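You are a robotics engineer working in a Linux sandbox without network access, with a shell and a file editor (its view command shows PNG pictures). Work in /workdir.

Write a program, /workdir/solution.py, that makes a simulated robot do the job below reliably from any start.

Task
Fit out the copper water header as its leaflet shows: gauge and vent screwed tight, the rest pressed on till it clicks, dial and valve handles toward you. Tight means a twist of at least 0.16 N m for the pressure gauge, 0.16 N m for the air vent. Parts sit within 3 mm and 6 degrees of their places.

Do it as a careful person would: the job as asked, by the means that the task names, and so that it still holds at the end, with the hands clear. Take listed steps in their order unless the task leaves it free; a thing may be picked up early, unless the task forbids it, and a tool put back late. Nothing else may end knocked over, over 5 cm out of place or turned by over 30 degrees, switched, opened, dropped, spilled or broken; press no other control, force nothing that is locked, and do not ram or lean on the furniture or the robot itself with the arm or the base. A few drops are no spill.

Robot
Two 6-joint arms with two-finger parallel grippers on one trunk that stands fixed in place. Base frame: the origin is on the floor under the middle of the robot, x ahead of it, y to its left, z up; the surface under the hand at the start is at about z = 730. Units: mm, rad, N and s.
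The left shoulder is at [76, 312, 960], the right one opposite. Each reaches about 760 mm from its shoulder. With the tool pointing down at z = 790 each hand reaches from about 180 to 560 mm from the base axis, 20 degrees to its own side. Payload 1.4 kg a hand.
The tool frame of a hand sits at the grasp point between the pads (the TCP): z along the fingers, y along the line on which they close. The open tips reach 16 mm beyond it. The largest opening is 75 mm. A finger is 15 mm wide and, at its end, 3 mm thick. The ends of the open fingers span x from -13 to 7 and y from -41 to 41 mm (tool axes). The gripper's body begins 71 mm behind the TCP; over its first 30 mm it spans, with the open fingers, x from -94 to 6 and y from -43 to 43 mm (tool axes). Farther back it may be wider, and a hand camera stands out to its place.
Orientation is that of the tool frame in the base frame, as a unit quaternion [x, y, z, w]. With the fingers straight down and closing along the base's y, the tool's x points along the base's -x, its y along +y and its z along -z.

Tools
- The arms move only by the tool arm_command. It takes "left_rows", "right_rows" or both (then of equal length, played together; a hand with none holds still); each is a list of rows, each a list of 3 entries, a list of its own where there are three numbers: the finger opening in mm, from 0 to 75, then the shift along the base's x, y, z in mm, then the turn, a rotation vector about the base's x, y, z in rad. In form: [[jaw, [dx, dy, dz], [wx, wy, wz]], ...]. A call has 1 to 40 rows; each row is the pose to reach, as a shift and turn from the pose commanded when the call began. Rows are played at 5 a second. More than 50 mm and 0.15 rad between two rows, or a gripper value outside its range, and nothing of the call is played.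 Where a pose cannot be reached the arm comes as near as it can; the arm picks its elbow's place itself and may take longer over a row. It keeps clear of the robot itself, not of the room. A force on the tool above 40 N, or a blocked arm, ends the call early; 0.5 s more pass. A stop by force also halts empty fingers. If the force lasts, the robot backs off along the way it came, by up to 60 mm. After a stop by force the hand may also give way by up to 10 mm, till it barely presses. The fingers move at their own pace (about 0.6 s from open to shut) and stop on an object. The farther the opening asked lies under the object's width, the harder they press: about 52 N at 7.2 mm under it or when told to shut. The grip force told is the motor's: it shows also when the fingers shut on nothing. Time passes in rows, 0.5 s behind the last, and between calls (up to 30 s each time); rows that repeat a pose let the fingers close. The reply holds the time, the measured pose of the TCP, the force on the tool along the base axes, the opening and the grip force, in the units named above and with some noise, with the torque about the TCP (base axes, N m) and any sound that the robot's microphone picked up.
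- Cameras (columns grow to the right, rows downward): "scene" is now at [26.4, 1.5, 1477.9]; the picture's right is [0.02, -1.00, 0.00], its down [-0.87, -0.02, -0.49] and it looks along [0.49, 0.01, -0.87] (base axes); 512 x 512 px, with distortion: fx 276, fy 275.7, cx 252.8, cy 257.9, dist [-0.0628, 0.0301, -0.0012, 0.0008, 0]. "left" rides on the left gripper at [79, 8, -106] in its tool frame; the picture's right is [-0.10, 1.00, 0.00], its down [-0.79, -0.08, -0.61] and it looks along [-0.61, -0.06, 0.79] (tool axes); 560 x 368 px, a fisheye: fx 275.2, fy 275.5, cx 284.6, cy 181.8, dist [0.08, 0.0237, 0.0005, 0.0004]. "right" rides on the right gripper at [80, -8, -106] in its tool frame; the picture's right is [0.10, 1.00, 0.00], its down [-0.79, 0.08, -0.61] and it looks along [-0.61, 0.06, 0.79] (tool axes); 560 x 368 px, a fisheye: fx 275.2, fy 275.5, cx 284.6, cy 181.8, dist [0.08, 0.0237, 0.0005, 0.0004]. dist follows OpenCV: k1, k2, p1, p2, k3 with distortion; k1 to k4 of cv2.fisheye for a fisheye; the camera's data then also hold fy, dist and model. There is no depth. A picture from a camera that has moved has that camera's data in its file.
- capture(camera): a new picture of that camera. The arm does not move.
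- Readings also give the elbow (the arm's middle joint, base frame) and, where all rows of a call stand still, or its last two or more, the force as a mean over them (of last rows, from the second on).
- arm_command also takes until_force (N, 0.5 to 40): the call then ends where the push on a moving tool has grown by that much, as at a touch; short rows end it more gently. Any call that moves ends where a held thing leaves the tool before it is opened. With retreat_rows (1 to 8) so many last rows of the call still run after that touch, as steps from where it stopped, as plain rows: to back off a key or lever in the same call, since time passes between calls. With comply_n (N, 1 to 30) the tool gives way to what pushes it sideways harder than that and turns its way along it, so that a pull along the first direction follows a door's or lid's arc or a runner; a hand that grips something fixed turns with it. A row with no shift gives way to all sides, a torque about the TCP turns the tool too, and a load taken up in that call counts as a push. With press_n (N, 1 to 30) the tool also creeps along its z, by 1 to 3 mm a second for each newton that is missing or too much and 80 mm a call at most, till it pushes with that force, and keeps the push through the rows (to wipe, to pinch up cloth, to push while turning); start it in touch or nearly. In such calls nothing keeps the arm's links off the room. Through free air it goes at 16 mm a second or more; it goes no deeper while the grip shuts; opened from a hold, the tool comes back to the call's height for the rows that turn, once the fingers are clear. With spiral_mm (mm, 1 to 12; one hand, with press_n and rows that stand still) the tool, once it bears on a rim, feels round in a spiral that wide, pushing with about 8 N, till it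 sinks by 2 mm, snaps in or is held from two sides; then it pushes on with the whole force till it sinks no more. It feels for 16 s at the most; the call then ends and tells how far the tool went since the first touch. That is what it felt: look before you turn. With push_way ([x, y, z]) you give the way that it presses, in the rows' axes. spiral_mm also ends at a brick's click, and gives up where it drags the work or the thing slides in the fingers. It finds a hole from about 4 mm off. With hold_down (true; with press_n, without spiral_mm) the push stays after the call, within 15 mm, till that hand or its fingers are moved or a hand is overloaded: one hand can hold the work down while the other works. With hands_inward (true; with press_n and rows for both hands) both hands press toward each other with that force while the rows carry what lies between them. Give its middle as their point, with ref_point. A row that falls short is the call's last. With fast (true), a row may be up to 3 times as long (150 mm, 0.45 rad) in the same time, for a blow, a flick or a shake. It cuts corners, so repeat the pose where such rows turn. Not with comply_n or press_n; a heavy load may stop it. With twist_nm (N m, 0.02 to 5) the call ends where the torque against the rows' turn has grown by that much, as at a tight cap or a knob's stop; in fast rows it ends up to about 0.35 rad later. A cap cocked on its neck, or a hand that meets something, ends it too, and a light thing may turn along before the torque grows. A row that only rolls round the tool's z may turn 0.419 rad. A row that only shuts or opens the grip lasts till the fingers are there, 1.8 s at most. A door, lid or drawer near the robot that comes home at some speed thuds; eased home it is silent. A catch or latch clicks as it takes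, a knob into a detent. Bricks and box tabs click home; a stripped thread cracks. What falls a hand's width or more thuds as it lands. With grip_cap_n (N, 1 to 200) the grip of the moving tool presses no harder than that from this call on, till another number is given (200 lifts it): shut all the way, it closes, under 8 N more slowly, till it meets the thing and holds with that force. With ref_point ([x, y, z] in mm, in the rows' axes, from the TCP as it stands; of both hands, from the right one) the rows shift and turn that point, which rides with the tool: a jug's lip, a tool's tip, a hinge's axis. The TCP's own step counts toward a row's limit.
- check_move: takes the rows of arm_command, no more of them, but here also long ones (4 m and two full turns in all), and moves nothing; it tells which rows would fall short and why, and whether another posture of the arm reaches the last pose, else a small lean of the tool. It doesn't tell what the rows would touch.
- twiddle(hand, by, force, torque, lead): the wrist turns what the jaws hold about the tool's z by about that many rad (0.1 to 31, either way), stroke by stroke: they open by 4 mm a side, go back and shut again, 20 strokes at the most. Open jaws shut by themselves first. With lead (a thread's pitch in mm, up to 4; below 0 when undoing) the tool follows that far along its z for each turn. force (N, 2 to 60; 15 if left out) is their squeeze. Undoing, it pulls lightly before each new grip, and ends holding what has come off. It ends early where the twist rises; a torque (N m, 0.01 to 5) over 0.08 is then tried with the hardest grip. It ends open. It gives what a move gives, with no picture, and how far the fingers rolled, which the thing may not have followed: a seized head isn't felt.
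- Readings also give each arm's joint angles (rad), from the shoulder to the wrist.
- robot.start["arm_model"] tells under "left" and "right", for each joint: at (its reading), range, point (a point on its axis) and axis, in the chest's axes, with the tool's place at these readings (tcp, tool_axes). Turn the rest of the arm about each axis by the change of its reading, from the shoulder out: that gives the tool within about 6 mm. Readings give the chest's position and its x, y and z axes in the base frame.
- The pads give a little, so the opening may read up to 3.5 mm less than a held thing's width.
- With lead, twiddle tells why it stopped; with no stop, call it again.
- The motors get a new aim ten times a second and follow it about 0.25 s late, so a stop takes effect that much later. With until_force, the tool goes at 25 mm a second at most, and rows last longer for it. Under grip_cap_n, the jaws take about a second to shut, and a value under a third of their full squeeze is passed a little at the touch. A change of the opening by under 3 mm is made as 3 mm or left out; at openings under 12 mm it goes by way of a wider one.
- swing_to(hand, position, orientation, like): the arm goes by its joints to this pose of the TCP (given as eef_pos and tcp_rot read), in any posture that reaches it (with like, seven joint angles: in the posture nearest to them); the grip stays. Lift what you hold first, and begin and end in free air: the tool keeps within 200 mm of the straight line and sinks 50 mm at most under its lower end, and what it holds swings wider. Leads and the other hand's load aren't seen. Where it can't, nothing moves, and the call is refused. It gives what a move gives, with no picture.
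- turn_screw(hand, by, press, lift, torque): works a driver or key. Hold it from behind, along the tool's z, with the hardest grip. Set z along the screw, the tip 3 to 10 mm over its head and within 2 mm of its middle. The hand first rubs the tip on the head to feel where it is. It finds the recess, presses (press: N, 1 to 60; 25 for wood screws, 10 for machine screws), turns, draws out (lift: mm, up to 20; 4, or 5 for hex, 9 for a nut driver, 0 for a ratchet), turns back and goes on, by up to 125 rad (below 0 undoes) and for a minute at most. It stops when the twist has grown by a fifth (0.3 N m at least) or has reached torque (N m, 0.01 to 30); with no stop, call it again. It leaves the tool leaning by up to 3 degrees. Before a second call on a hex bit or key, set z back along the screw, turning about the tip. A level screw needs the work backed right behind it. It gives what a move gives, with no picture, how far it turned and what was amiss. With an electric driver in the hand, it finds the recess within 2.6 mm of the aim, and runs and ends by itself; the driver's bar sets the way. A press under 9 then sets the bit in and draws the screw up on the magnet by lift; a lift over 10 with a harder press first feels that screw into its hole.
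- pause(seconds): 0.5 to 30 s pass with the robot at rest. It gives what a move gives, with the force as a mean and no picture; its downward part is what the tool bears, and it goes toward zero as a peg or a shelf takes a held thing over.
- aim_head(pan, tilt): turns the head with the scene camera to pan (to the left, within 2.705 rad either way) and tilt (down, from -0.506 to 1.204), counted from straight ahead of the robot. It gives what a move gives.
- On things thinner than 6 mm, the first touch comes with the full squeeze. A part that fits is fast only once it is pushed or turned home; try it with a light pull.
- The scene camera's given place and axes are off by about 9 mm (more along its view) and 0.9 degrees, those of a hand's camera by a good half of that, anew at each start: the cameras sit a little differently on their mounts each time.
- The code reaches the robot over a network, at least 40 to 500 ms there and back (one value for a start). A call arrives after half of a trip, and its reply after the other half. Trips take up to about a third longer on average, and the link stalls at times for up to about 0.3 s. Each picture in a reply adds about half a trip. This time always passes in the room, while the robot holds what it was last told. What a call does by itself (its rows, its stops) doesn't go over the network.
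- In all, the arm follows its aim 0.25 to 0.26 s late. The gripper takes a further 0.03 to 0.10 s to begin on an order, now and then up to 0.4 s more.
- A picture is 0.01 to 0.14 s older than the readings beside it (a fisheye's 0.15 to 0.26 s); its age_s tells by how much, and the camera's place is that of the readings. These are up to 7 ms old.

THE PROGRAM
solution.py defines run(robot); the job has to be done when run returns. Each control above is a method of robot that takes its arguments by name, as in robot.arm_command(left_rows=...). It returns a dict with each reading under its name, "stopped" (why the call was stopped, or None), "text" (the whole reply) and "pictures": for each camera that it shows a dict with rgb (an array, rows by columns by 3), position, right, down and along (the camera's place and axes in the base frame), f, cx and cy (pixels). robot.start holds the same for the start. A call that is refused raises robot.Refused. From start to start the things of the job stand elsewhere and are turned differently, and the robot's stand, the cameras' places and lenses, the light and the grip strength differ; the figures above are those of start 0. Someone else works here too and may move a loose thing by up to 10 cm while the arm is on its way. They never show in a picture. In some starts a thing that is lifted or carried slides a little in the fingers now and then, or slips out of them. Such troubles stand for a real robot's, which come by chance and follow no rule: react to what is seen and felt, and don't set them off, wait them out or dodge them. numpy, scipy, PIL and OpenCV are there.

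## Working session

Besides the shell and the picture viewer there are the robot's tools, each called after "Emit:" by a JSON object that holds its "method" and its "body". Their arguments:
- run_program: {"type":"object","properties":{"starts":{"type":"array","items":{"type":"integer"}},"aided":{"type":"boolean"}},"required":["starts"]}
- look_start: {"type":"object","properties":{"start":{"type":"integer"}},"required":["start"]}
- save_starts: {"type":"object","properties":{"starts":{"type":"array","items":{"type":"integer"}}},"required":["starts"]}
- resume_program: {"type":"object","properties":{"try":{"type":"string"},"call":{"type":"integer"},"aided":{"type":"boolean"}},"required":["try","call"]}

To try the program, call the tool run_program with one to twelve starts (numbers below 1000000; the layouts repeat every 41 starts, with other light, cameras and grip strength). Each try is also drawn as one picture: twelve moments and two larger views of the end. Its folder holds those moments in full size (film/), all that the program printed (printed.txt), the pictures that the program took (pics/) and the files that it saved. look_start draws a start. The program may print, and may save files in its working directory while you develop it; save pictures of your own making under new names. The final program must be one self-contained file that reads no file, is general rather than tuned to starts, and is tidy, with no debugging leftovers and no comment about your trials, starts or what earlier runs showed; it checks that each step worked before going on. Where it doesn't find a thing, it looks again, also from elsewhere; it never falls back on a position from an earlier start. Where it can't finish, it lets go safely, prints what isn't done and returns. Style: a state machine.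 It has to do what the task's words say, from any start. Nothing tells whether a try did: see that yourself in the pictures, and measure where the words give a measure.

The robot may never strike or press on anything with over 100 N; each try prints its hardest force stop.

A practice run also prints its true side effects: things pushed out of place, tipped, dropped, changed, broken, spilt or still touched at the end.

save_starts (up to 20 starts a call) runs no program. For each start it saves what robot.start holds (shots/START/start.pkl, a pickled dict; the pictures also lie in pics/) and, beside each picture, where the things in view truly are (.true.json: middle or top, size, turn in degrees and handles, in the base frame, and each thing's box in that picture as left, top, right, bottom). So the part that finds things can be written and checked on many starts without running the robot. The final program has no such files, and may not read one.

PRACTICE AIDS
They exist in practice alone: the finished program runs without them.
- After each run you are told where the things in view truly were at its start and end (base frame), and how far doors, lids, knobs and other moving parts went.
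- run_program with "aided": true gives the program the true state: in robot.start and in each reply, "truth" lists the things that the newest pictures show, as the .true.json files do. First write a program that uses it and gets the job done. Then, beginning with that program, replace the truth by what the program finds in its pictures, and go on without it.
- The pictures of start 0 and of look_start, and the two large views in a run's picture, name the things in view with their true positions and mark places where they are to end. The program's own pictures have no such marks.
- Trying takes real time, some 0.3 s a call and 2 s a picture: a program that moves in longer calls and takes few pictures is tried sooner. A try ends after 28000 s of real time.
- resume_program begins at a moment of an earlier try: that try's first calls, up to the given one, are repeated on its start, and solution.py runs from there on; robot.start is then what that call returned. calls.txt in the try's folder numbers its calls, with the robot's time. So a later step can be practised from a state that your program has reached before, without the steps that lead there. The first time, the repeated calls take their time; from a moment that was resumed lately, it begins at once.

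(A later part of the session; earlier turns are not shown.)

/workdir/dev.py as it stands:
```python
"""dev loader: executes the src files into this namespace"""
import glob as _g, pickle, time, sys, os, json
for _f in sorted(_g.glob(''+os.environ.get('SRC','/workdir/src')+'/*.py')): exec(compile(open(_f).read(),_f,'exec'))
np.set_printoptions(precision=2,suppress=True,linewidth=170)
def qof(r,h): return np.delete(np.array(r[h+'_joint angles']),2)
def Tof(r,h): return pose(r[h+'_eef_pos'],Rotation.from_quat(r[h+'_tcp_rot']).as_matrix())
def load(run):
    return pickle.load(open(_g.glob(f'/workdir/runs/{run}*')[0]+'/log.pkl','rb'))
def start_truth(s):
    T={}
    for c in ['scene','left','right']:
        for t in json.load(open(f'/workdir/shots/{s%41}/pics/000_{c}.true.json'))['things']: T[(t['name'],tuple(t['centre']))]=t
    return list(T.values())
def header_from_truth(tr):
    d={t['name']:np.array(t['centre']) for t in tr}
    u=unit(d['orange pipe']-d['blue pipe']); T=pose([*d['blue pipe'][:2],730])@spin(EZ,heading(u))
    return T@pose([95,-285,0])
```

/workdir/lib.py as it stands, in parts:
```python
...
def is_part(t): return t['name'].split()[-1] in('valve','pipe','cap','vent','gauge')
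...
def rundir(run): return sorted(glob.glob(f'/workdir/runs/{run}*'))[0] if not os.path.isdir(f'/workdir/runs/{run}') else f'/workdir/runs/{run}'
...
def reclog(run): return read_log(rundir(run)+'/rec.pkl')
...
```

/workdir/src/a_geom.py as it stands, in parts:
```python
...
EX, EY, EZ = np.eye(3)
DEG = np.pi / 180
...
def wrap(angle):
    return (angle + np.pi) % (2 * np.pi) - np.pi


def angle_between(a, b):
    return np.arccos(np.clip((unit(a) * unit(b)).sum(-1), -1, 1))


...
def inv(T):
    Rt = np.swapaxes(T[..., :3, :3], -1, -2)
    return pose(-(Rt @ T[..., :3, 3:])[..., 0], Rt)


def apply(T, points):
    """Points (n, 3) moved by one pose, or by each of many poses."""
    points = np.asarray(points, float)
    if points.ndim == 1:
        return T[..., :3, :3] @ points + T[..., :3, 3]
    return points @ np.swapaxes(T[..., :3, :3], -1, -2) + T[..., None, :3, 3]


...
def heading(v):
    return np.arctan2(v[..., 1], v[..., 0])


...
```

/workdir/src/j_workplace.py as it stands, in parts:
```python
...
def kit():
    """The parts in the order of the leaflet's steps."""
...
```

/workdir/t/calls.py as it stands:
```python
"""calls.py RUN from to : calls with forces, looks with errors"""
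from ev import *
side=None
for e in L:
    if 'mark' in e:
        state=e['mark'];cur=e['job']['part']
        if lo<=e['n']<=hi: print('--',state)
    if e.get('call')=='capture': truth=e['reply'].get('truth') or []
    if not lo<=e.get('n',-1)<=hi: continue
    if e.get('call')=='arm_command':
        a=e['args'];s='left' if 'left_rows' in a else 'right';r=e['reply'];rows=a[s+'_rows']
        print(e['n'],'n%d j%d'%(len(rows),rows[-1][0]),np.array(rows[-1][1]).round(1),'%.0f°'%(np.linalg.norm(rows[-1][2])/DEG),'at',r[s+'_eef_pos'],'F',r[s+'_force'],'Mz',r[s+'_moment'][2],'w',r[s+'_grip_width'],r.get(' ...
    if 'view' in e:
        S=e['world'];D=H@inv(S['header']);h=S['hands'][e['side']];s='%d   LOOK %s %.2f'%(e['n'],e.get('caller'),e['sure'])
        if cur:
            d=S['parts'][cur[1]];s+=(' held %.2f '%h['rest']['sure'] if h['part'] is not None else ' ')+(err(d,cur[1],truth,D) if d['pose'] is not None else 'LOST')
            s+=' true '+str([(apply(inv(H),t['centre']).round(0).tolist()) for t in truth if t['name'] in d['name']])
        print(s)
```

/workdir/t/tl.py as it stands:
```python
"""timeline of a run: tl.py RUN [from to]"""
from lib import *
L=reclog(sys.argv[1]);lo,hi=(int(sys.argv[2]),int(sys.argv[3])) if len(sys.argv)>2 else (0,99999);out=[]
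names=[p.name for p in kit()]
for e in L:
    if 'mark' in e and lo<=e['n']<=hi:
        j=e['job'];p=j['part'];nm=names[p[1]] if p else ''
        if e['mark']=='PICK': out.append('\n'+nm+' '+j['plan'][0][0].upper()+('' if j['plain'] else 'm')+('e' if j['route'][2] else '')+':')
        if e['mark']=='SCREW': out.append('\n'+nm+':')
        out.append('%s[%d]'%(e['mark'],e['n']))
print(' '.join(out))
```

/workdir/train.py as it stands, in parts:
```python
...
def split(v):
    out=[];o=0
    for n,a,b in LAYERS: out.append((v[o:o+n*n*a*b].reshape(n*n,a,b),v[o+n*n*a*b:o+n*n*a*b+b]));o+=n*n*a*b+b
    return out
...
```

View /workdir/start0/pics/000_scene.png

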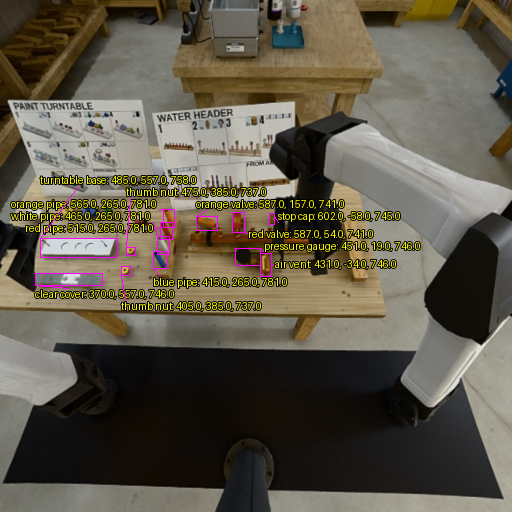

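```bash
cd /workdir; grep -E "^(ff|touch)" runs/037_start30/printed.txt; grep -E "^(ff|touch)" runs/036_start30/printed.txt; cat lib.py; cat > t/snaps.py <<'E'
from lib import *
names=[p.name for p in kit()]
for run in sys.argv[1:]:
    L=reclog(run);st=None;out=[]
    for e in L:
        if 'mark' in e:
            if st=='PRESS': print(run[4:],nm,'lean %.0f'%lean,' '.join(out))
            st=e['mark'];out=[];p=e['job']['part'];nm=names[p[1]] if p else ''
            if st=='PRESS':
                h=e['world']['hands'][e['job']['hand'][1]]['rest'];lean=angle_between(h['reading'][:3,2],-EZ)/DEG;out.append('(%.0f)'%h['force'][2])
        if st=='PRESS' and e.get('call')=='arm_command':
            a=e['args'];s='left' if 'left_rows' in a else 'right';r=e['reply']
            if a[s+'_rows'][-1][1][2]<-1.5 and a[s+'_rows'][-1][0]==0: out.append('%.0f%s%s'%(r[s+'_force'][2],'*' if r.get('heard') else '','!' if r['stopped'] else ''))
E
./py t/snaps.py 035_start0 035_start1 035_start10 035_start21 035_start23 035_start26 035_start29 035_start3
```

```text
touch [267.  -19.5 750.4] [-4.8 -6.5 14.6]
ff True [266.7 -20.1 749.7] [-4.7 -5.  -5.3] [ 3. 10.  2. 16.  1.  1.] [-5.1 -5.3 17.8] [-0.11  0.03 -0.02]
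ff True [265.4 -19.8 749.6] [ -8.4 -12.2  -9.3] [-1. 13.  6. 42.  1.  0.] [-3.6 -4.2 18.1] [-0.04  0.05  0.02]
ff True [265.9 -20.7 749.3] [-14.  -18.2 -12.7] [ 1. 15.  8. 70. -1.  0.] [-2.5 -2.7 18.5] [-0.02 -0.03 -0.04]
ff False [265.6 -20.8 749.2] [0. 0. 0.] [ -1.  18.   8. 104.  -3.   1.] [-2.2 -2.9 21. ] [-0.05  0.04  0.01]
ff False [265.6 -20.7 749.2] [0. 0. 0.] [-0.  2.  4. 27. -0. -0.] [-2.7 -2.5 20.5] [-0.09  0.01  0.  ]
ff False [265.6 -20.7 749.2] [0. 0. 0.] [ 0.  3.  3. 29. -0.  0.] [-2.4 -2.7 20.1] [-0.05  0.03  0.  ]
ff False [265.6 -20.7 749.2] [0. 0. 0.] [ 0.  3.  3. 29. -0.  0.] [-1.8 -3.9 20.6] [-0.1   0.01  0.02]
"""dev helpers"""
from dev import *
from PIL import Image
MOUNT0={h:pose([79.5,8*s,-106],Rotation.from_matrix(np.array([[-0.096*s,-0.787,-0.609],[0.9953,-0.076*s,-0.059*s],[0,-0.612,0.791]])).as_matrix()) for h,s in SIGN.items()}
MS=pickle.load(open('/workdir/fing.pkl','rb'))[1]
LF=pickle.load(open('/workdir/leaf.pkl','rb'))
def leaf(st,H): x0,a=LF[st%41];return H@pose([x0-6,0,0])@spin(EZ,a*DEG)@pose([97,0,0])
def hsv_shares(rgb):
    f=cv2.GaussianBlur(rgb,(0,0),0.7).astype(np.float32)/255
    hsv=cv2.cvtColor(f,cv2.COLOR_RGB2HSV);h,s,v=hsv[...,0],hsv[...,1],hsv[...,2]
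    wood=(h>20)&(h<55)&(s>.15)&(s<.65)&(v>.35)
    m=np.median(f[wood],0) if wood.sum()>3000 else np.array([.7,.6,.42])
    g=np.array([.70,.60,.42])/m; f=np.clip(f*(g/g.mean()*g.mean()**.5).astype(np.float32),0,1)
    hsv=cv2.cvtColor(f,cv2.COLOR_RGB2HSV);h,s,v=hsv[...,0],hsv[...,1],hsv[...,2]
    S=np.zeros(rgb.shape[:2]+(MATERIALS,),np.float32)
    cu=(h>12)&(h<32)&(s>.52)&(v>.15); S[...,COPPER]=S[...,ORANGE]=cu
    S[...,BRASS]=(h>=35)&(h<55)&(s>.74)&(v>.25)
    S[...,RED]=((h<=12)|(h>340))&(s>.5)&(v>.15); S[...,BLUE]=(h>195)&(h<245)&(s>.45)&(v>.2)
    dark=(v<.3)&(s<.45)|(v<.12); S[...,BLACK]=dark*.7; S[...,BORE]=(v<.3)*.7;S[...,ROBOT]=dark*.3
    S[...,WHITE]=S[...,PAPER]=S[...,DIAL]=(s<.2)&(v>.45)
    S[...,WOOD]=wood
    return cv2.GaussianBlur(S,(0,0),0.6)
class Cam(View):
    def __init__(s,p,T,spread=None,pivot=(0,0,0)): s.lens=Lens(p);s.pose=T;s.spread=spread;s.pivot=pivot;s.riders=[]
class RawView(Cam):
    def __init__(s,p,*a): super().__init__(p,*a); s.rgb=p['rgb'].astype(np.float32); s.mask=None; s.last=np.zeros(0),np.zeros(0)
    def edges(self,pixels,normals,labels,reach):
        if not len(pixels): return np.zeros(0),np.zeros(0)
        st=np.arange(-reach-2,reach+2.01,.25); line=pixels[:,None]+normals[:,None]*st[:,None]; tang=normals[:,::-1]*[1,-1]
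        c=sum(cv2.remap(self.rgb,*(line+tang[:,None]*k).astype(np.float32).transpose(2,0,1).copy(),cv2.INTER_CUBIC,borderMode=cv2.BORDER_REPLICATE) for k in(-.7,0,.7))/3
        n=len(st); d=c[:,n//2+6:n//2+11].mean(1)-c[:,n//2-10:n//2-5].mean(1)
        pr=(c*unit(d)[:,None]).sum(-1); g=(pr[:,6:]-pr[:,:-6])[:,5:-5]; s2=st[8:-8]
        b=np.clip(np.argmax(g*np.exp(-.5*(s2/(1.5*reach))**2),1),1,len(s2)-2); r=np.arange(len(b))
        a0,a1,a2=g[r,b-1],g[r,b],g[r,b+1]; den=a0-2*a1+a2
        off=s2[b]+.25*np.clip(.5*(a0-a2)/np.where(den<-1e-6,den,-1e9),-1,1)
        thick=(labels[:,1]==labels[:,2])&(labels[:,3]==labels[:,4])
        w=np.clip((a1-8)/25,0,1)*(b>1)*(b<len(s2)-2)*thick
        if self.mask is not None: q=pixels.astype(int); w=w*(self.mask[q[:,1],q[:,0]]==0)
        self.last=off,w
        return off,w
COL=dict(red=RED,blue=BLUE,white=WHITE,orange=ORANGE)
@lru_cache(None)
def shape_of(n):
    w=n.split()
    return valve_shape(COL[w[0]]) if w[1]=='valve' else pipe_shape(COL[w[0]]) if w[1]=='pipe' else dict(cap=cap_shape,vent=vent_shape,gauge=gauge_shape)[w[1]]()
def is_part(t): return t['name'].split()[-1] in('valve','pipe','cap','vent','gauge')
def part_poses(t):
    """the poses that fit a truth entry (yaw = heading of its local x)"""
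    k=t['name'].split()[-1]; c=np.array(t['centre']); sz=np.array(t['size'])
    mid=[0,-5,32] if k=='valve' else [0,0,sz[2]/2]
    Fix=spin(EZ,-np.pi/2)   # my x (handle, dial) = its -y
    out=[]
    if t['tilt']==0: Rs=[spin(EZ,t['yaw']*DEG)]
    else:
        Rs=[]; zr=t['foot_top_z'][1]-t['foot_top_z'][0]
        ro=np.arange(0,360,1.)*DEG; R=spin(EY,t['tilt']*DEG)@spin(EZ,ro)
        ext=np.abs(R[:,2,:3])@sz; e=np.abs(ext-zr)
        for i in range(360):
            if e[i]<1.6 and e[i]<=e[i-1] and e[i]<e[(i+1)%360]: Rs.append(spin(EZ,t['yaw']*DEG-heading(R[i,:3,0]))@R[i])
    return [pose(c)@R@pose(-np.array(mid))@Fix for R in Rs]
def montage(ims,cols,name='a',rot=True):
    ims=[i[::-1,::-1] if rot and i.shape[0]!=i.shape[1] else i for i in ims]
    w=max(i.shape[1] for i in ims);h=max(i.shape[0] for i in ims);M=np.zeros((h*((len(ims)+cols-1)//cols),w*cols,3),np.uint8)
    for k,i in enumerate(ims): M[k//cols*h:k//cols*h+i.shape[0],k%cols*w:k%cols*w+i.shape[1]]=i
    Image.fromarray(M).save(f'/workdir/v/{name}.png')
def overlay(rgb,view,scene,s=2,things=None,col=(0,255,0)):
    im=cv2.resize(rgb,None,fx=s,fy=s,interpolation=cv2.INTER_CUBIC)
    px=view.contour(scene,things or scene)[2]
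    q=np.rint((px+.5)*s-.5).astype(int); im[q[:,1],q[:,0]]=col; im[q[:,1],q[:,0]+1]=col
    return im
PAL=np.array([[90,90,90],[190,160,110],[200,220,200],[120,0,160],[200,90,30],[230,200,0],[10,10,10],[255,0,0],[0,60,255],[255,255,255],[0,130,0]],np.float32)
def paint(S): return np.clip(S[...,:11].astype(np.float32)@PAL/255,0,255).astype(np.uint8)
exec(open('/workdir/rec.py').read())
class Fake:
    Refused=RuntimeError
    def __init__(s,start): s.start=start
    def capture(s,camera): return {'pictures':{camera:s.p}}
    def aim_head(s,**k): pass
def rundir(run): return sorted(glob.glob(f'/workdir/runs/{run}*'))[0] if not os.path.isdir(f'/workdir/runs/{run}') else f'/workdir/runs/{run}'
import glob
def reclog(run): return read_log(rundir(run)+'/rec.pkl')
def pic_of(e):
    p=dict(next(iter(e['reply']['pictures'].values())));p['rgb']=cv2.imdecode(p['rgb'],1);return p
def looks(L):
    """list of dict(n,p,side,before,after,view)"""
    out=[]
    for e in L:
        if e.get('call')=='capture': out.append(dict(n=e['n'],e=e,side=e['args']['camera'],before=e['before'],after=None,view=None))
        elif 'view' in e and out: out[-1].update(after=e['world'],view=e['view'])
    return out
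def world_of(L,S):
    W=Workplace(Fake(L[0]['start']));restore(W,S);return W
def cam_of(W,k,p=None):
    p=p or pic_of(k['e'])
    if k['side']=='scene': return Cam(p,stated_pose(p))
    h=W.hands[k['side']];v=Cam(p,k['view']);v.riders=[Thing(finger_shape(round(h.width,1)),h.fingers.pose)]
    return v
start0 outer stop cap lean 39 (1) 0 1 1 5 12 21 27*
start0 inner stop cap lean 31 (1) 0 0 0 1 9 13 17 23 26*
start0 orange valve lean 25 (3) 6 7 10 13 17 15 20*
start0 white valve lean 33 (2) 6 5 7 10 15 17 17*
start0 red valve lean 25 (-1) 4 4 6 8 13 15 16*
start0 blue valve lean 24 (0) 2 5 7 10 14 17 18 20*
start0 orange pipe lean 47 (1) 0 0 1 0 8 12 13 16 18 21 25 26 25 24*
start0 orange pipe lean 37 (1) 0 -2 3 9 14 17 20 22 21*
start0 white pipe lean 40 (-0) 1 1 1 1 5 7 13 16 21 22 24 26 26 25 26 26
start0 white pipe lean 32 (1) 0 0 0 4 12 15 19 24 26 25*
start0 blue pipe lean 31 (1) 0 0 1 3 8 12 18 21 24*
start0 red pipe lean 32 (2) 1 0 1 0 8 12 15 20 25 26 27 25*
start0 red pipe lean 39 (2) 4
start1 outer stop cap lean 23 (-0) 0 0 1 3 10 14 19*
start1 inner stop cap lean 31 (1) 0 0 1 -0 5 10 13 19*
start1 inner stop cap lean 33 (2)
start1 inner stop cap lean 49 (0)
start1 inner stop cap lean 44 (1)
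start1 inner stop cap lean 39 (-0)
start1 orange valve lean 30 (-1) 4 7 7 10 14 18 20 19*
start10 outer stop cap lean 16 (-1) -0 2 -1 6 10 18 21*
start10 inner stop cap lean 16 (0) -0 -0 1 -0 8 12 18 22 27*
start10 orange valve lean 15 (-0) 4 4 5 11 13 13*
start10 white valve lean 25 (-0) 5 6 8 13 17 17 17*
start10 blue valve lean 21 (3) 2 5 7 11 15 15 19*
start10 blue valve lean 28 (1) 1
start10 red valve lean 14 (2) 4 6 8 10 16 18 19 21*
start10 orange pipe lean 44 (0) -1 1 1 1 5 7 11 13 13 17 19 24 26 25 26 26
start10 orange pipe lean 20 (0) 8 12 19 22 25 27*
start21 outer stop cap lean 16 (1) 1 1 1 10 24*
start21 outer stop cap lean 17 (0)
start21 inner stop cap lean 15 (0) -0 -0 1 11 19*
start21 orange valve lean 9 (2) 9 7 12 20 17*
start21 white valve lean 22 (1) 7 6 13 20 18*
start21 blue valve lean 24 (4) 7 7 14 17 22*
start21 red valve lean 24 (1) 7 6 12 16 16 19*
start21 orange pipe lean 22 (1) 1 2 1 8 16*
start21 white pipe lean 23 (1) 1 1 0 3 16 20 27*
start21 blue pipe lean 23 (0) 1 2 1 3 15 20*
start21 red pipe lean 22 (2) 0 1 0 1 14 22*
start21 red pipe lean 20 (-0)
start21 red pipe lean 37 (1)
start26 outer stop cap lean 15 (0) -0 0 -0 5 11 14*
start26 inner stop cap lean 30 (1) 0 0 1 2 9 14 17*
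start26 orange valve lean 22 (0) 3 6 5 8 15 18 17*
start26 white valve lean 22 (0) 5 7 7 8 13 18 20 20 25*
start26 blue valve lean 30 (1) 2 6 5 7 12 15 15*
start26 red valve lean 29 (-0) 4 6 7 11 14 19 22 25 28 27 30 32 33 36
start26 red valve lean 36 (1) 5 10 13 17 21 27 27 25 28 31 33 33 14!
start26 red valve lean 35 (1) 9 14 19 23 27 27 28 28*
start26 red valve lean 38 (0)
start29 outer stop cap lean 17 (1) 0 1 0 3 10 14 18*
start29 inner stop cap lean 25 (1) 1 0 0 4 9 15 19*
start29 orange valve lean 17 (2) 6 7 6 12 16 21 20 23*
start29 white valve lean 26 (0) 3 4 7 9 13 18 20 20*
start29 red valve lean 32 (0) 4 8 7 9 14 16 20 23 28 28 28 29 30 34 36
start29 red valve lean 29 (0) 6 9 13 18 23 22 25*
start29 orange pipe lean 24 (0) 1 -1 1 7 12 16 22 25*
start29 white pipe lean 46 (0) 2 1 1 6 16 17 20 24 24 24 28 30 16!
start29 white pipe lean 31 (1) 6 13 17 21 25*
start29 white pipe lean 39 (3) 7 12
start29 white pipe lean 32 (-0) 10 9
start29 white pipe lean 46 (0) 10
start29 white pipe lean 49 (-0)
start29 white pipe lean 30 (3) 11
start29 white pipe lean 34 (-0) 8
start29 white pipe lean 44 (1) 10
start29 white pipe lean 20 (3) 8 14
start29 white pipe lean 50 (-0)
start29 white pipe lean 39 (0) 8
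start29 white pipe lean 25 (1) 12 14
start29 red pipe lean 40 (0) 1 0 1 1 5 10 15 17 21*
start29 red pipe lean 40 (0)
start3 outer stop cap lean 21 (0) 0 1 0 9 16 24 27*
start3 inner stop cap lean 30 (0) 1 1 0 4 7*
start3 orange valve lean 15 (0) 3 8 5 10 14 16 17*
start3 white valve lean 16 (2) 5 8 9 13 18 18 20*
start3 blue valve lean 24 (2) 4 6 8 11 15 19 20 19*
start3 red valve lean 25 (1) 4 5 8 12 16 14 19*
start3 red valve lean 33 (1)
start3 orange pipe lean 47 (1) 2 1 -1 2 6 11 13 16 19 22 25 22 24 24 27 27
start3 orange pipe lean 29 (2) 0 1 2 8 14 17 20 23*
start3 orange pipe lean 29 (1)
start3 white pipe lean 37 (5) 8 12 17 20 23 26 26 20 18 16 16 17 15 16 14 14
start3 blue pipe lean 32 (1) 2 1 1 2 10 14 18 23 25*
start3 blue pipe lean 33 (-0)
start3 blue pipe lean 39 (0)
start3 red pipe lean 33 (1) 1 1 1 2 9 13 19 24 26*
start3 red pipe lean 36 (0)
start3 red pipe lean 27 (0)
```

```bash
cd /workdir; ./py t/tl.py 035_start0 | tail -12; ./py - <<'E'
from lib import *
L=reclog('037_start30')
for e in L:
    if e.get('call')=='arm_command' and any('reach' in k for k in e['reply']): print(e['n'],[ (k,v) for k,v in e['reply'].items() if 'reach' in k], e['reply']['right_joint angles'])
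E
```

```text
white pipe L: PICK[1159] CARRY[1170] SET_ON[1172] PRESS[1188] CHOOSE[1210] SEEK[1210] CHOOSE[1212] 
white pipe R: PICK[1212] CARRY[1224] PUT_DOWN[1226] CHOOSE[1233] 
white pipe R: PICK[1233] CARRY[1246] SET_ON[1248] PRESS[1278] CHOOSE[1294] SEEK[1294] CHOOSE[1301] 
white pipe R: PICK[1301] CARRY[1310] PUT_DOWN[1312] RECOVER[1324] CARRY[1327] PUT_DOWN[1329] RECOVER[1341] CARRY[1344] PUT_DOWN[1346] RECOVER[1358] CARRY[1361] PUT_DOWN[1363] CHOOSE[1373] 
blue pipe L: PICK[1373] CARRY[1383] SET_ON[1385] PRESS[1416] CHOOSE[1431] 
red pipe L: PICK[1431] CARRY[1441] SET_ON[1443] PRESS[1456] CHOOSE[1474] 
red pipe L: PICK[1474] PRESS[1482] CHOOSE[1488] CHOOSE[1488] SEEK[1488] CHOOSE[1490] CHOOSE[1490] CHOOSE[1490] SEEK[1490] CHOOSE[1494] INSPECT[1494] CHOOSE[1499] 
orange valve R: PICK[1499] RECOVER[1505] CHOOSE[1508] 
orange valve R: PICK[1508] RECOVER[1514] CHOOSE[1517] 
orange valve R: PICK[1517] RECOVER[1526] CHOOSE[1529] 
orange valve R: PICK[1529] RECOVER[1536] CHOOSE[1539] 
orange valve L: PICK[1539] END[1548]
47 [('right hand out of reach, approached as far as the arm can', "row 1 (row 1: the arm would meet the robot's body; short by 7.0 mm and 0.017 rad)")] [0.937, 0.449, 0.0, 2.47, -0.379, 1.571, -0.005]
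48 [('right hand out of reach, approached as far as the arm can', "row 1 (row 1: the arm would meet the robot's body; short by 9.0 mm and 0.035 rad)")] [0.937, 0.449, 0.0, 2.471, -0.379, 1.571, -0.005]
49 [('right hand out of reach, approached as far as the arm can', "row 1 (row 1: the arm would meet the robot's body; short by 10.0 mm and 0.035 rad)")] [0.937, 0.449, 0.0, 2.471, -0.379, 1.571, -0.005]
50 [('right hand out of reach, approached as far as the arm can', "row 1 (row 1: the arm would meet the robot's body; short by 9.0 mm and 0.035 rad)")] [0.937, 0.449, 0.0, 2.471, -0.379, 1.571, -0.005]
```

```bash
cd /workdir; ./py t/calls.py 035_start0 1184 1212; ./py t/calls.py 035_start0 1276 1296
```

```text
1184   LOOK bring 0.67 held 0.92 [ 1.65 -1.23 -2.46] tilt 0.3/1.0 foot 130 true [[-2.0, -24.0, 175.0]]
1185 n2 j0 [-0. -0. -4.] 0° at [504.0, -44.1, 930.2] F [1.9, -1.7, 0.0] Mz 0.02 w 14.7  
1186 n2 j0 [-0.1 -0.1 -4. ] 0° at [504.2, -45.1, 928.0] F [-0.3, 0.0, 0.8] Mz 0.03 w 14.7  
1187 n2 j0 [-0.4  0.6 -4. ] 0° at [504.4, -44.3, 923.1] F [2.2, -1.1, -0.5] Mz 0.01 w 14.7  
1188   LOOK set_on 0.72 held 0.97 [ 1.12 -2.04 -1.66] tilt 0.6/1.0 foot 120 true [[-1.0, -23.0, 165.0]]
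-- PRESS
1189 n2 j0 [ 0. -0. -4.] 0° at [503.7, -45.1, 919.0] F [2.1, -1.7, 0.7] Mz 0.01 w 14.7  
1190 n2 j0 [ 0. -0. -4.] 0° at [504.3, -44.5, 916.2] F [-0.4, -0.6, 1.2] Mz 0.0 w 14.7  
1191 n2 j0 [ 0.  0. -4.] 0° at [504.5, -44.4, 912.2] F [0.5, -0.5, 1.4] Mz 0.01 w 14.7  
1192 n2 j0 [ 0. -0. -4.] 0° at [504.2, -44.4, 908.6] F [1.2, -0.4, 1.1] Mz 0.01 w 14.7  
1193 n2 j0 [ 0.  0. -4.] 0° at [504.4, -45.4, 906.2] F [2.3, -1.7, 5.0] Mz 0.0 w 14.7  
1194 n2 j0 [-0. -0. -4.] 0° at [504.6, -45.3, 905.7] F [0.0, 0.5, 7.1] Mz 0.02 w 14.7  
1195 n2 j0 [ 0. -0. -4.] 0° at [504.8, -45.1, 904.6] F [-1.2, 0.9, 13.1] Mz -0.01 w 14.7  
1196 n2 j0 [ 0.  0. -4.] 0° at [504.7, -45.0, 903.4] F [-3.5, 2.0, 16.5] Mz 0.05 w 14.7  
1197 n2 j0 [ 0. -0. -4.] 0° at [504.8, -45.6, 902.1] F [-6.2, 3.8, 21.0] Mz 0.03 w 14.7  
1198 n2 j0 [-0. -0. -4.] 0° at [506.3, -46.1, 901.3] F [-7.1, 5.7, 21.6] Mz 0.05 w 14.7  
1199 n2 j0 [ 0.  0. -4.] 0° at [509.2, -48.5, 900.4] F [-8.4, 6.6, 24.5] Mz 0.01 w 14.5  
1200 n2 j0 [-0. -0. -2.] 0° at [509.7, -48.0, 899.9] F [-8.4, 6.0, 25.8] Mz 0.02 w 14.5  
1201 n2 j0 [ 0. -0. -2.] 0° at [509.4, -48.3, 898.5] F [-8.2, 7.4, 25.8] Mz -0.02 w 14.5  
1202 n2 j0 [ 0.  0. -2.] 0° at [509.2, -48.2, 896.5] F [-10.3, 7.4, 24.6] Mz -0.01 w 14.5  
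1203 n2 j0 [ 0.  0. -2.] 0° at [509.3, -48.2, 895.7] F [-8.3, 6.9, 25.8] Mz -0.01 w 14.5  
1204 n2 j0 [ 0.  0. -2.] 0° at [509.6, -48.3, 894.3] F [-10.4, 7.5, 26.5] Mz 0.01 w 14.5  
1205 n5 j0 [ 6.1 -4.9 23.3] 3° at [510.5, -49.1, 903.3] F [-8.0, 5.9, 11.6] Mz -0.04 w 14.5  
1206   LOOK press 0.67 held 0.91 [ 2.07 -0.91 -0.7 ] tilt 4.4/3.0 foot 103 true [[4.0, -28.0, 148.0]]
1207 n3 j0 [ 0.9 -0.8  9. ] 1° at [510.4, -49.5, 904.9] F [-4.8, 4.6, 5.8] Mz -0.03 w 14.5  
1208 n2 j28 [ 0.  0. -0.] 0° at [510.6, -50.1, 902.1] F [-0.5, 0.0, 0.9] Mz 0.02 w 28.6  
1209 n5 j28 [-13.3   9.2  42.1] 0° at [498.0, -41.3, 941.7] F [2.5, -1.1, 0.6] Mz -0.02 w 28.6  
1210   LOOK let_go 0.74 [ 3.75 -2.37 -1.59] tilt 4.1/2.0 foot 103 true [[2.0, -27.0, 149.0]]
-- CHOOSE
-- SEEK
1211 n6 j75 [-68.2   7.6 -44.1] 20° at [429.7, -33.6, 898.6] F [1.3, -1.4, 0.2] Mz -0.06 w 74.8  
1212   LOOK look_at 0.72 LOST true [[2.0, -27.0, 149.0]]
-- CHOOSE
-- PICK
1276 n2 j0 [ 0.   0.5 -4. ] 0° at [508.6, -44.5, 923.0] F [0.4, 0.0, 0.8] Mz 0.0 w 14.7  
1277 n2 j0 [ 0.3  0.2 -4. ] 0° at [508.7, -44.8, 919.1] F [2.2, 0.6, 0.6] Mz -0.03 w 14.7  
1278   LOOK set_on 0.39 held 0.19 [ 3.    0.28 -0.1 ] tilt 0.6/1.0 foot 115 true [[0.0, -25.0, 160.0]]
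-- PRESS
1279 n2 j0 [-0. -0. -4.] 0° at [508.6, -44.6, 915.6] F [0.3, -0.3, 0.1] Mz -0.03 w 14.7  
1280 n2 j0 [ 0. -0. -4.] 0° at [508.6, -44.8, 911.6] F [-0.7, -0.3, 0.0] Mz 0.0 w 14.7  
1281 n2 j0 [ 0. -0. -4.] 0° at [508.6, -44.9, 908.5] F [-1.6, -0.7, 0.0] Mz -0.05 w 14.7  
1282 n2 j0 [ 0.  0. -4.] 0° at [508.8, -44.8, 906.4] F [-3.0, -2.0, 3.7] Mz -0.01 w 14.7  
1283 n2 j0 [ 0.  0. -4.] 0° at [508.3, -44.3, 905.4] F [0.1, 0.6, 12.0] Mz 0.01 w 14.7  
1284 n2 j0 [-0.  0. -4.] 0° at [508.5, -45.1, 904.3] F [-2.8, -0.8, 15.0] Mz -0.03 w 14.7  
1285 n2 j0 [ 0. -0. -4.] 0° at [508.7, -45.2, 903.3] F [-3.8, -2.5, 19.4] Mz -0.03 w 14.7  
1286 n2 j0 [-0. -0. -4.] 0° at [508.5, -44.9, 902.4] F [-5.2, -3.3, 23.5] Mz -0.03 w 14.7  
1287 n2 j0 [ 0.  0. -4.] 0° at [509.7, -44.4, 901.5] F [-7.1, -3.6, 25.8] Mz -0.01 w 14.7  
1288 n2 j0 [-0. -0. -2.] 0° at [511.4, -43.6, 900.1] F [-6.9, -2.9, 25.4] Mz -0.02 w 14.7 snap 
1289 n4 j0 [ 2.4 -0.  19.9] 2° at [512.0, -43.3, 904.6] F [-4.7, -2.2, 3.0] Mz -0.02 w 14.7  
1290   LOOK press 0.33 held 0.10 [ 3.84  1.59 -0.54] tilt 2.6/2.0 foot 102 true [[3.0, -24.0, 147.0]]
1291 n2 j0 [0.6 0.3 4.5] 0° at [512.1, -43.2, 905.6] F [-3.7, -2.9, -1.6] Mz -0.05 w 14.7  
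1292 n2 j28 [ 0. -0.  0.] 0° at [512.1, -43.2, 905.7] F [-1.1, -0.3, 0.3] Mz -0.02 w 28.6  
1293 n5 j28 [-11.6  -6.5  43. ] 0° at [501.5, -50.0, 948.6] F [-4.6, -1.8, -2.0] Mz -0.03 w 28.6  
1294   LOOK let_go 0.41 [ 3.61  2.15 -0.54] tilt 2.6/2.0 foot 102 true [[3.0, -24.0, 147.0]]
-- CHOOSE
-- SEEK
1295 n33 j28 [-459.8 -494.7   71.2] 129° at [42.4, -544.3, 1019.4] F [0.0, -1.7, 1.9] Mz 0.03 w 28.6  
1296 n35 j75 [ 389.1 -569.2 -117.7] 115° at [429.1, -25.0, 897.6] F [-1.7, 2.5, -0.6] Mz -0.04 w 74.8  
```

```bash
cd /workdir; ls runs/035_start0; cat > t/end.py <<'E'
"""end.py RUN... : last true pose of each part against its place"""
from lib import *
for run in sys.argv[1:]:
    st=int(rundir(run).split('start')[1]);L=reclog(run);H=header_from_truth(start_truth(st));seen={}
    for e in L:
        if e.get('call')=='capture':
            for t in e['reply'].get('truth') or []:
                if is_part(t):
                    c=apply(inv(H),t['centre']);k=t['name']+('' if 'cap' not in t['name'] else ' o' if c[1]<-50 else ' i')
                    seen[k]=(c,t)
    out=[]
    for p in kit():
        k=[k for k in seen if k.replace('stop cap o','outer stop cap').replace('stop cap i','inner stop cap')==p.name]
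        if not k: out.append(p.name+' ?');continue
        c,t=seen[k[0]];mid=[5,0,32] if p.kind.name=='valve' else [0,0,t['size'][2]/2];e=c-apply(p.place,mid)
        out.append('%s %s t%d%s'%(''.join(w[0] for w in p.name.split()),e.round(1).tolist(),t['tilt'],'' if p.kind.round else ' y%d'%round(wrap((t['yaw']+90)*DEG-heading(H[:3,0]))/DEG)))
    print(run,' | '.join(out))
E
./py t/end.py 035_start0 035_start10 035_start21 035_start26 035_start29 035_start3; grep -n "def start_truth" -A12 dev.py; grep -n "def header_from_truth" -A10 dev.py
```

```text
calls.txt
film
film.png
pics
printed.txt
rec.pkl
solution.py
035_start0 pg [0.0, 0.0, 0.5] t0 y0 | av [0.0, 0.0, 0.0] t0 | osc [0.0, 0.0, 0.0] t0 | isc [0.0, 0.0, 0.0] t0 | ov [-224.0, 187.0, -811.0] t90 y-167 | wv [-193.0, 222.0, -811.0] t90 y-47 | bv [0.0, 0.0, 0.0] t0 y-2 | rv [0.0, 0.0, 0.0] t0 y-2 | op [-174.0, 195.0, -864.0] t90 | wp [-239.0, 259.0, -864.0] t90 | bp [0.0, 0.0, 0.0] t0 | rp [0.0, 0.0, 0.0] t0
035_start10 pg [0.0, 0.0, 0.5] t0 y-1 | av [0.0, 0.0, 0.0] t0 | osc [0.0, 0.0, 0.0] t0 | isc [0.0, 0.0, 0.0] t0 | ov [-75.0, -60.0, -56.0] t19 y102 | wv [0.0, 0.0, 0.0] t1 y2 | bv [0.0, 0.0, 0.0] t1 y3 | rv [-1.0, 0.0, 0.0] t1 y-2 | op [-94.0, -42.0, -61.0] t19 | wp [-45.0, 310.0, -96.0] t0 | bp [-95.0, 210.0, -96.0] t0 | rp [5.0, 160.0, -96.0] t0
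035_start21 pg [-0.2, 0.2, 0.5] t0 y1 | av [-0.2, -0.2, 0.0] t0 | osc [-0.2, -0.1, 0.0] t0 | isc [-0.2, -0.2, 0.0] t0 | ov [-0.2, 0.1, 0.0] t0 y3 | wv [-0.2, -0.4, 0.0] t0 y3 | bv [-0.2, -0.0, 0.0] t0 y-2 | rv [-0.2, 0.9, 0.0] t0 y-3 | op [0.5, 0.1, 0.0] t0 | wp [-0.2, 0.3, 0.0] t0 | bp [-1.0, -0.0, 0.0] t0 | rp [-0.2, 0.2, 0.0] t0
035_start26 pg [0.0, 0.0, 0.5] t0 y0 | av [0.0, 0.0, 0.0] t0 | osc [0.0, 0.0, 0.0] t0 | isc [0.0, 0.0, 0.0] t0 | ov [1.0, -1.0, 1.0] t2 y-3 | wv [0.0, 1.0, 0.0] t2 y-4 | bv [0.0, 0.0, 1.0] t1 y-3 | rv [0.0, 0.0, 0.0] t0 y-1 | op [-150.0, 92.0, -98.0] t0 | wp [-45.0, 310.0, -96.0] t0 | bp [-95.0, 210.0, -96.0] t0 | rp [5.0, 160.0, -96.0] t0
035_start29 pg [0.0, 0.0, 0.5] t0 y-2 | av [0.0, 0.0, 0.0] t0 | osc [0.0, 0.0, 0.0] t0 | isc [0.0, 0.0, 0.0] t0 | ov [0.0, 0.0, 0.0] t0 y-2 | wv [-1.0, 0.0, 0.0] t2 y-4 | bv [122.0, 355.0, -811.0] t90 y171 | rv [0.0, 0.0, 0.0] t1 y-3 | op [0.0, 0.0, 0.0] t0 | wp [-2.0, -2.0, 0.0] t2 | bp [-95.0, 210.0, -96.0] t0 | rp [1.0, 0.0, 0.0] t1
035_start3 pg [0.0, 0.0, 0.5] t0 y-1 | av [0.0, 0.0, 0.0] t0 | osc [0.0, 0.0, 0.0] t0 | isc [0.0, 0.0, 0.0] t0 | ov [0.0, 0.0, 0.0] t1 y-2 | wv [0.0, 0.0, 0.0] t1 y2 | bv [0.0, 0.0, 0.0] t0 y-2 | rv [0.0, 0.0, 0.0] t1 y2 | op [0.0, -1.0, 0.0] t1 | wp [169.0, -124.0, -139.0] t90 | bp [0.0, 0.0, 0.0] t0 | rp [0.0, 1.0, 0.0] t1
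9:def start_truth(s):
10-    T={}
11-    for c in ['scene','left','right']:
12-        for t in json.load(open(f'/workdir/shots/{s%41}/pics/000_{c}.true.json'))['things']: T[(t['name'],tuple(t['centre']))]=t
13-    return list(T.values())
14-def header_from_truth(tr):
15-    d={t['name']:np.array(t['centre']) for t in tr}
16-    u=unit(d['orange pipe']-d['blue pipe']); T=pose([*d['blue pipe'][:2],730])@spin(EZ,heading(u))
17-    return T@pose([95,-285,0])
14:def header_from_truth(tr):
15-    d={t['name']:np.array(t['centre']) for t in tr}
16-    u=unit(d['orange pipe']-d['blue pipe']); T=pose([*d['blue pipe'][:2],730])@spin(EZ,heading(u))
17-    return T@pose([95,-285,0])
```

```bash
cd /workdir; cat > t/ff.py <<'E'
from lib import *
from collections import defaultdict
for run in sys.argv[1:]:
    L=reclog(run);st=None;D=defaultdict(list);last=None
    for e in L:
        if 'mark' in e: st=e['mark']
        if e.get('call')=='arm_command':
            a=e['args'];s='left' if 'left_rows' in a else 'right';last=np.array(e['reply'][s+'_force'])
        if 'view' in e and e['caller'] in('come_round','look_at','carry','pick','let_go','bring'): D[e['caller']].append(last)
    print(run,' | '.join('%s %s z%s'%(k,np.percentile(np.linalg.norm(v,axis=1),[50,95,100]).round(0),np.percentile(np.array(v)[:,2],[2,98]).round(0)) for k,v in D.items()))
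E
./py t/ff.py 035_start0 035_start10 035_start21 035_start26 035_start29 035_start3 035_start1 035_start23; cat t/sim.py; cat lv.py; tail -3 train3.txt
```

```text
035_start0 look_at [3. 5. 8.] z[-1.  2.] | come_round [2. 4. 8.] z[-1.  2.] | pick [2. 3. 7.] z[-3. -0.] | carry [ 3.  7. 15.] z[-2. 13.] | bring [ 4. 28. 35.] z[-2. 31.] | let_go [2. 3. 5.] z[-2.  0.]
035_start10 look_at [3. 4. 4.] z[-1.  0.] | come_round [2. 5. 5.] z[-1.  2.] | pick [2. 3. 4.] z[-3. -1.] | carry [3. 5. 6.] z[-2.  5.] | bring [10. 12. 14.] z[-3. 12.] | let_go [1. 3. 5.] z[-2.  1.]
035_start21 look_at [2. 4. 5.] z[-1.  1.] | come_round [2. 3. 4.] z[-1.  2.] | pick [2. 3. 3.] z[-3. -1.] | carry [2. 3. 4.] z[-2.  1.] | bring [2. 3. 3.] z[-3.  1.] | let_go [1. 2. 3.] z[-2.  0.]
035_start26 look_at [4. 6. 7.] z[-1.  1.] | come_round [2. 5. 9.] z[-1.  2.] | pick [2. 3. 3.] z[-3. -1.] | carry [2. 4. 5.] z[-2.  1.] | bring [2. 4. 6.] z[-3.  2.] | let_go [2. 4. 4.] z[-3.  0.]
035_start29 look_at [2. 5. 8.] z[-1.  1.] | come_round [ 2.  6. 39.] z[-1.  7.] | pick [3. 5. 6.] z[-3. -1.] | carry [2. 4. 6.] z[-2.  1.] | bring [2. 7. 7.] z[-2.  1.] | let_go [2. 3. 4.] z[-3.  0.]
035_start3 look_at [3. 7. 9.] z[-2.  1.] | come_round [2. 5. 8.] z[-2.  2.] | pick [2. 4. 9.] z[-4. -1.] | carry [2. 4. 6.] z[-1.  1.] | bring [2. 4. 7.] z[-2.  1.] | let_go [2. 3. 3.] z[-3.  0.]
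035_start1 look_at [3. 8. 8.] z[-2.  1.] | come_round [ 2.  5. 10.] z[-1.  1.] | pick [2. 5. 6.] z[-3. -1.] | carry [3. 4. 4.] z[-2.  0.] | bring [17. 21. 22.] z[-3. 19.] | let_go [2. 4. 5.] z[-2. -0.]
035_start23 look_at [2. 6. 9.] z[-3.  1.] | come_round [ 2.  3. 13.] z[-1.  7.] | pick [2. 3. 4.] z[-3. -1.] | carry [2. 4. 5.] z[-3.  1.] | bring [ 2. 19. 21.] z[-2. 19.] | let_go [2. 3. 3.] z[-2.  1.]
"""kinematic dry run: sim.py 'starts' flip [v]"""
from lib import *
VERB=len(sys.argv)>3
def true_pose(t,flip):
    k=t['name'].split()[-1];P=part_poses(t)
    if t['tilt']==0: return P[0]
    c=np.array(t['centre']);kd=kind_of(k)
    if k=='valve':
        T=min(P,key=lambda T:abs(T[2,0]+.38));return T@pose([0,0,64])@spin(EX,np.pi) if flip else T
    if t['tilt']==90: return pose([*c[:2],730])@spin(EZ,heading(P[-1][:3,2])+np.pi*flip)@kd.rests[1]
    def worst(T):
        p=apply(T,kd.shape.surface(4)[0]);return -abs(np.minimum(ROOM.gaps(p,0.),p[:,2]-730).min())
    return max(P,key=worst)
class Sim:
    Refused=RuntimeError
    def __init__(s,st):
        s.start=pickle.load(open(f'/workdir/shots/{st}/start.pkl','rb'));s.T={h:forward(h,qof(s.start,h)) for h in SIGN};s.w={h:75. for h in SIGN};s.n=0;s.rows=0;s.low=99;s.q={}
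    def arm_command(s,**k):
        side='left' if 'left_rows' in k else 'right';rows=k[side+'_rows'];s.n+=1;s.rows+=len(rows);T0=s.T[side];J=s.J;hand=J.world.hands[side]
        R=np.array([r[1]+r[2] for r in rows]);Ts=nudge(R[:,:3],R[:,3:],T0[:3,3])@T0
        d=np.array([difference(b,a,a[:3,3]) for a,b in zip([T0,*Ts],Ts)]);assert np.linalg.norm(d[:,:3],axis=1).max()<50 and np.linalg.norm(d[:,3:],axis=1).max()<.15
        q,ok=inverse(side,Ts)
        if ok.min()<-.01: print('   UNREACHABLE',s.state,ok.min())
        if body_gap(side,q,rows[0][0]).min()<-1: print('   BODY',s.state,body_gap(side,q,rows[0][0]).min())
        if J.world.header and s.state not in('PRESS',):
            g=J.world.room(J.part if s.state=='SCREW' else None).clearance(hand.arm,q,s.w[side] if hand.part else max(rows[0][0],1) if rows[0][0] else s.w[side]).min()
            if g<-1 and rows[0][0]>0: print('   GAP %.1f'%g,s.state,J.part.name,sys._getframe(3).f_code.co_name)
        s.T[side]=T=Ts[-1];r={'stopped':None};jaw=rows[0][0];s.w[side]=jaw if jaw>0 else (J.width-1 if s.state!='SCREW' else 30);mz=0
        if s.state=='PRESS' and hand.part and (T@inv(hand.grasp))[2,3]<J.world.place(hand.part)[2,3]+1:
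            r['heard']='snap';T=raised(T,J.world.place(hand.part)[2,3]-(T@inv(hand.grasp))[2,3])
        if s.state=='PUT_DOWN' and hand.part: T=raised(T,max(0,J.goal[2,3]-(T@inv(hand.grasp))[2,3]))
        if s.state=='SCREW' and J.part.turned>8*np.pi-2.6*DEG and jaw==0: mz=.6
        qq=inverse(side,T)[0]
        r.update({side+'_joint angles':np.insert(qq,2,0),side+'_eef_pos':T[:3,3],side+'_grip_width':s.w[side],side+'_force':[0,0,0],side+'_moment':[0,0,mz]});return r
class V: eye=np.zeros(3)
def look(W,hand,target=None,strained=False):
    W.robot.pics+=1
    if hand.part: hand.part.pose=hand.tool@inv(hand.grasp);hand.sure=1
    return V
Workplace.look=look;Job.inspect=lambda J:State.FINISH
def seek(J): print('   SEEK',J.part.name);J.part.searches=9;return State.CHOOSE
Job.seek=seek
for st in eval(sys.argv[1]):
    tr=start_truth(st);H=header_from_truth(tr);R=Sim(st);R.pics=0;J=R.J=Job(R);W=J.world;t0=time.time();R.state='ORIENT'
    for hand in sorted(W.hands.values(),key=lambda h:h.q[0]): hand.travel(W.room(),PARKED,OPEN)
    W.header,W.leaflet=Thing(HEADER,H,FIRM),Thing(LEAFLET,leaf(st,H));W.fixed+=[W.header,Thing(TIMBER,H),W.leaflet];ROOM=W.room()
    for t in tr:
        if is_part(t):
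            p=[p for p in W.parts if t['name'] in p.name and p.pose is None][0];p.pose=true_pose(t,int(sys.argv[2]));p.spread=spread_of(1,DEG)
    nv=len(W.sweep());state=State.CHOOSE;msg='';last=None
    while state is not State.DONE:
        R.state=state.name;t1=time.time();new=J.step(state)
        if VERB: print(state.name,J.part.name,'%.1fs'%(time.time()-t1))
        if new is State.PICK:
            if J.part is not last: msg+=' '+J.part.name[0]+J.part.name.split()[-1][0]+':';last=J.part
            msg+=J.plan[0][0].upper()+'e'*J.route.errand+'m'*(not J.plain)+'s'*bool(J.plan[2]<jaw_for(J.width))
        if new is State.PUT_DOWN: msg+='^' if J.goal[2,2]>.99 else '_' if abs(J.goal[2,2])<.01 else '?'
        if new is State.SET_ON: msg+='%d'%(angle_between(J.hand.grasp[:3,2],-EZ)/DEG)
        state=new
    print(st,msg,'| views',nv,'calls',R.n,'pics',R.pics,'%.0fs'%(time.time()-t0),flush=True)
"""lv.py RUN cols scale n... [f] [p] [c=l,t,r,b]: looks (by call number) with overlay; f = use final parts; p = painted; r = raw"""
from lib import *
L=reclog(sys.argv[1]);K=looks(L);cols,sc=int(sys.argv[2]),float(sys.argv[3]);A=sys.argv[4:];ns=[int(a) for a in A if a.isdigit()]
for a in A:
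    if '-' in a and a[0].isdigit(): lo,hi=map(int,a.split('-'));ns+=list(range(lo,hi+1))
crop=[list(map(int,a[2:].split(','))) for a in A if a.startswith('c=')]
last=[e['world'] for e in L if 'world' in e][-1];ims=[]
for k in K:
    if k["view"] is None and k["side"]!="scene" or ns and k["n"] not in ns or (k['side']=='scene' and not ns): continue
    W=world_of(L,k['after'] or k['before']);p=pic_of(k['e'])
    if 'f' in A:
        for q,d in zip(W.parts,last['parts']): q.__dict__.update(d)
    v=cam_of(W,k,p);scene=W.scene();h=W.hands.get(k['side'])
    if h and h.part: scene=scene+[Thing(h.part.shape,v.pose@h.fingers.pose@inv(h.grasp))]
    rgb=paint(material_shares(p['rgb'])) if 'p' in A else p['rgb']
    im=cv2.resize(rgb,None,fx=sc,fy=sc,interpolation=cv2.INTER_CUBIC)
    if 'r' not in A and len(scene)>1:
        px=v.contour(scene,scene[1:])[2];q=np.rint((px+.5)*sc-.5).astype(int);im[q[:,1],q[:,0]]=(0,255,0)
    if h: im=np.ascontiguousarray(im[::-1,::-1])
    if crop: l,t,r,b=(int(c*sc) for c in crop[0]);im=np.ascontiguousarray(im[t:b,l:r])
    cv2.putText(im,'%d %s'%(k['n'],k['side'][0]),(5,20),0,.7,(255,0,255),2);ims.append(im)
montage(ims,cols,'a',False)
993 0.03 0.5557
1606 0.05 0.5450
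2223 0.06 0.5142
```

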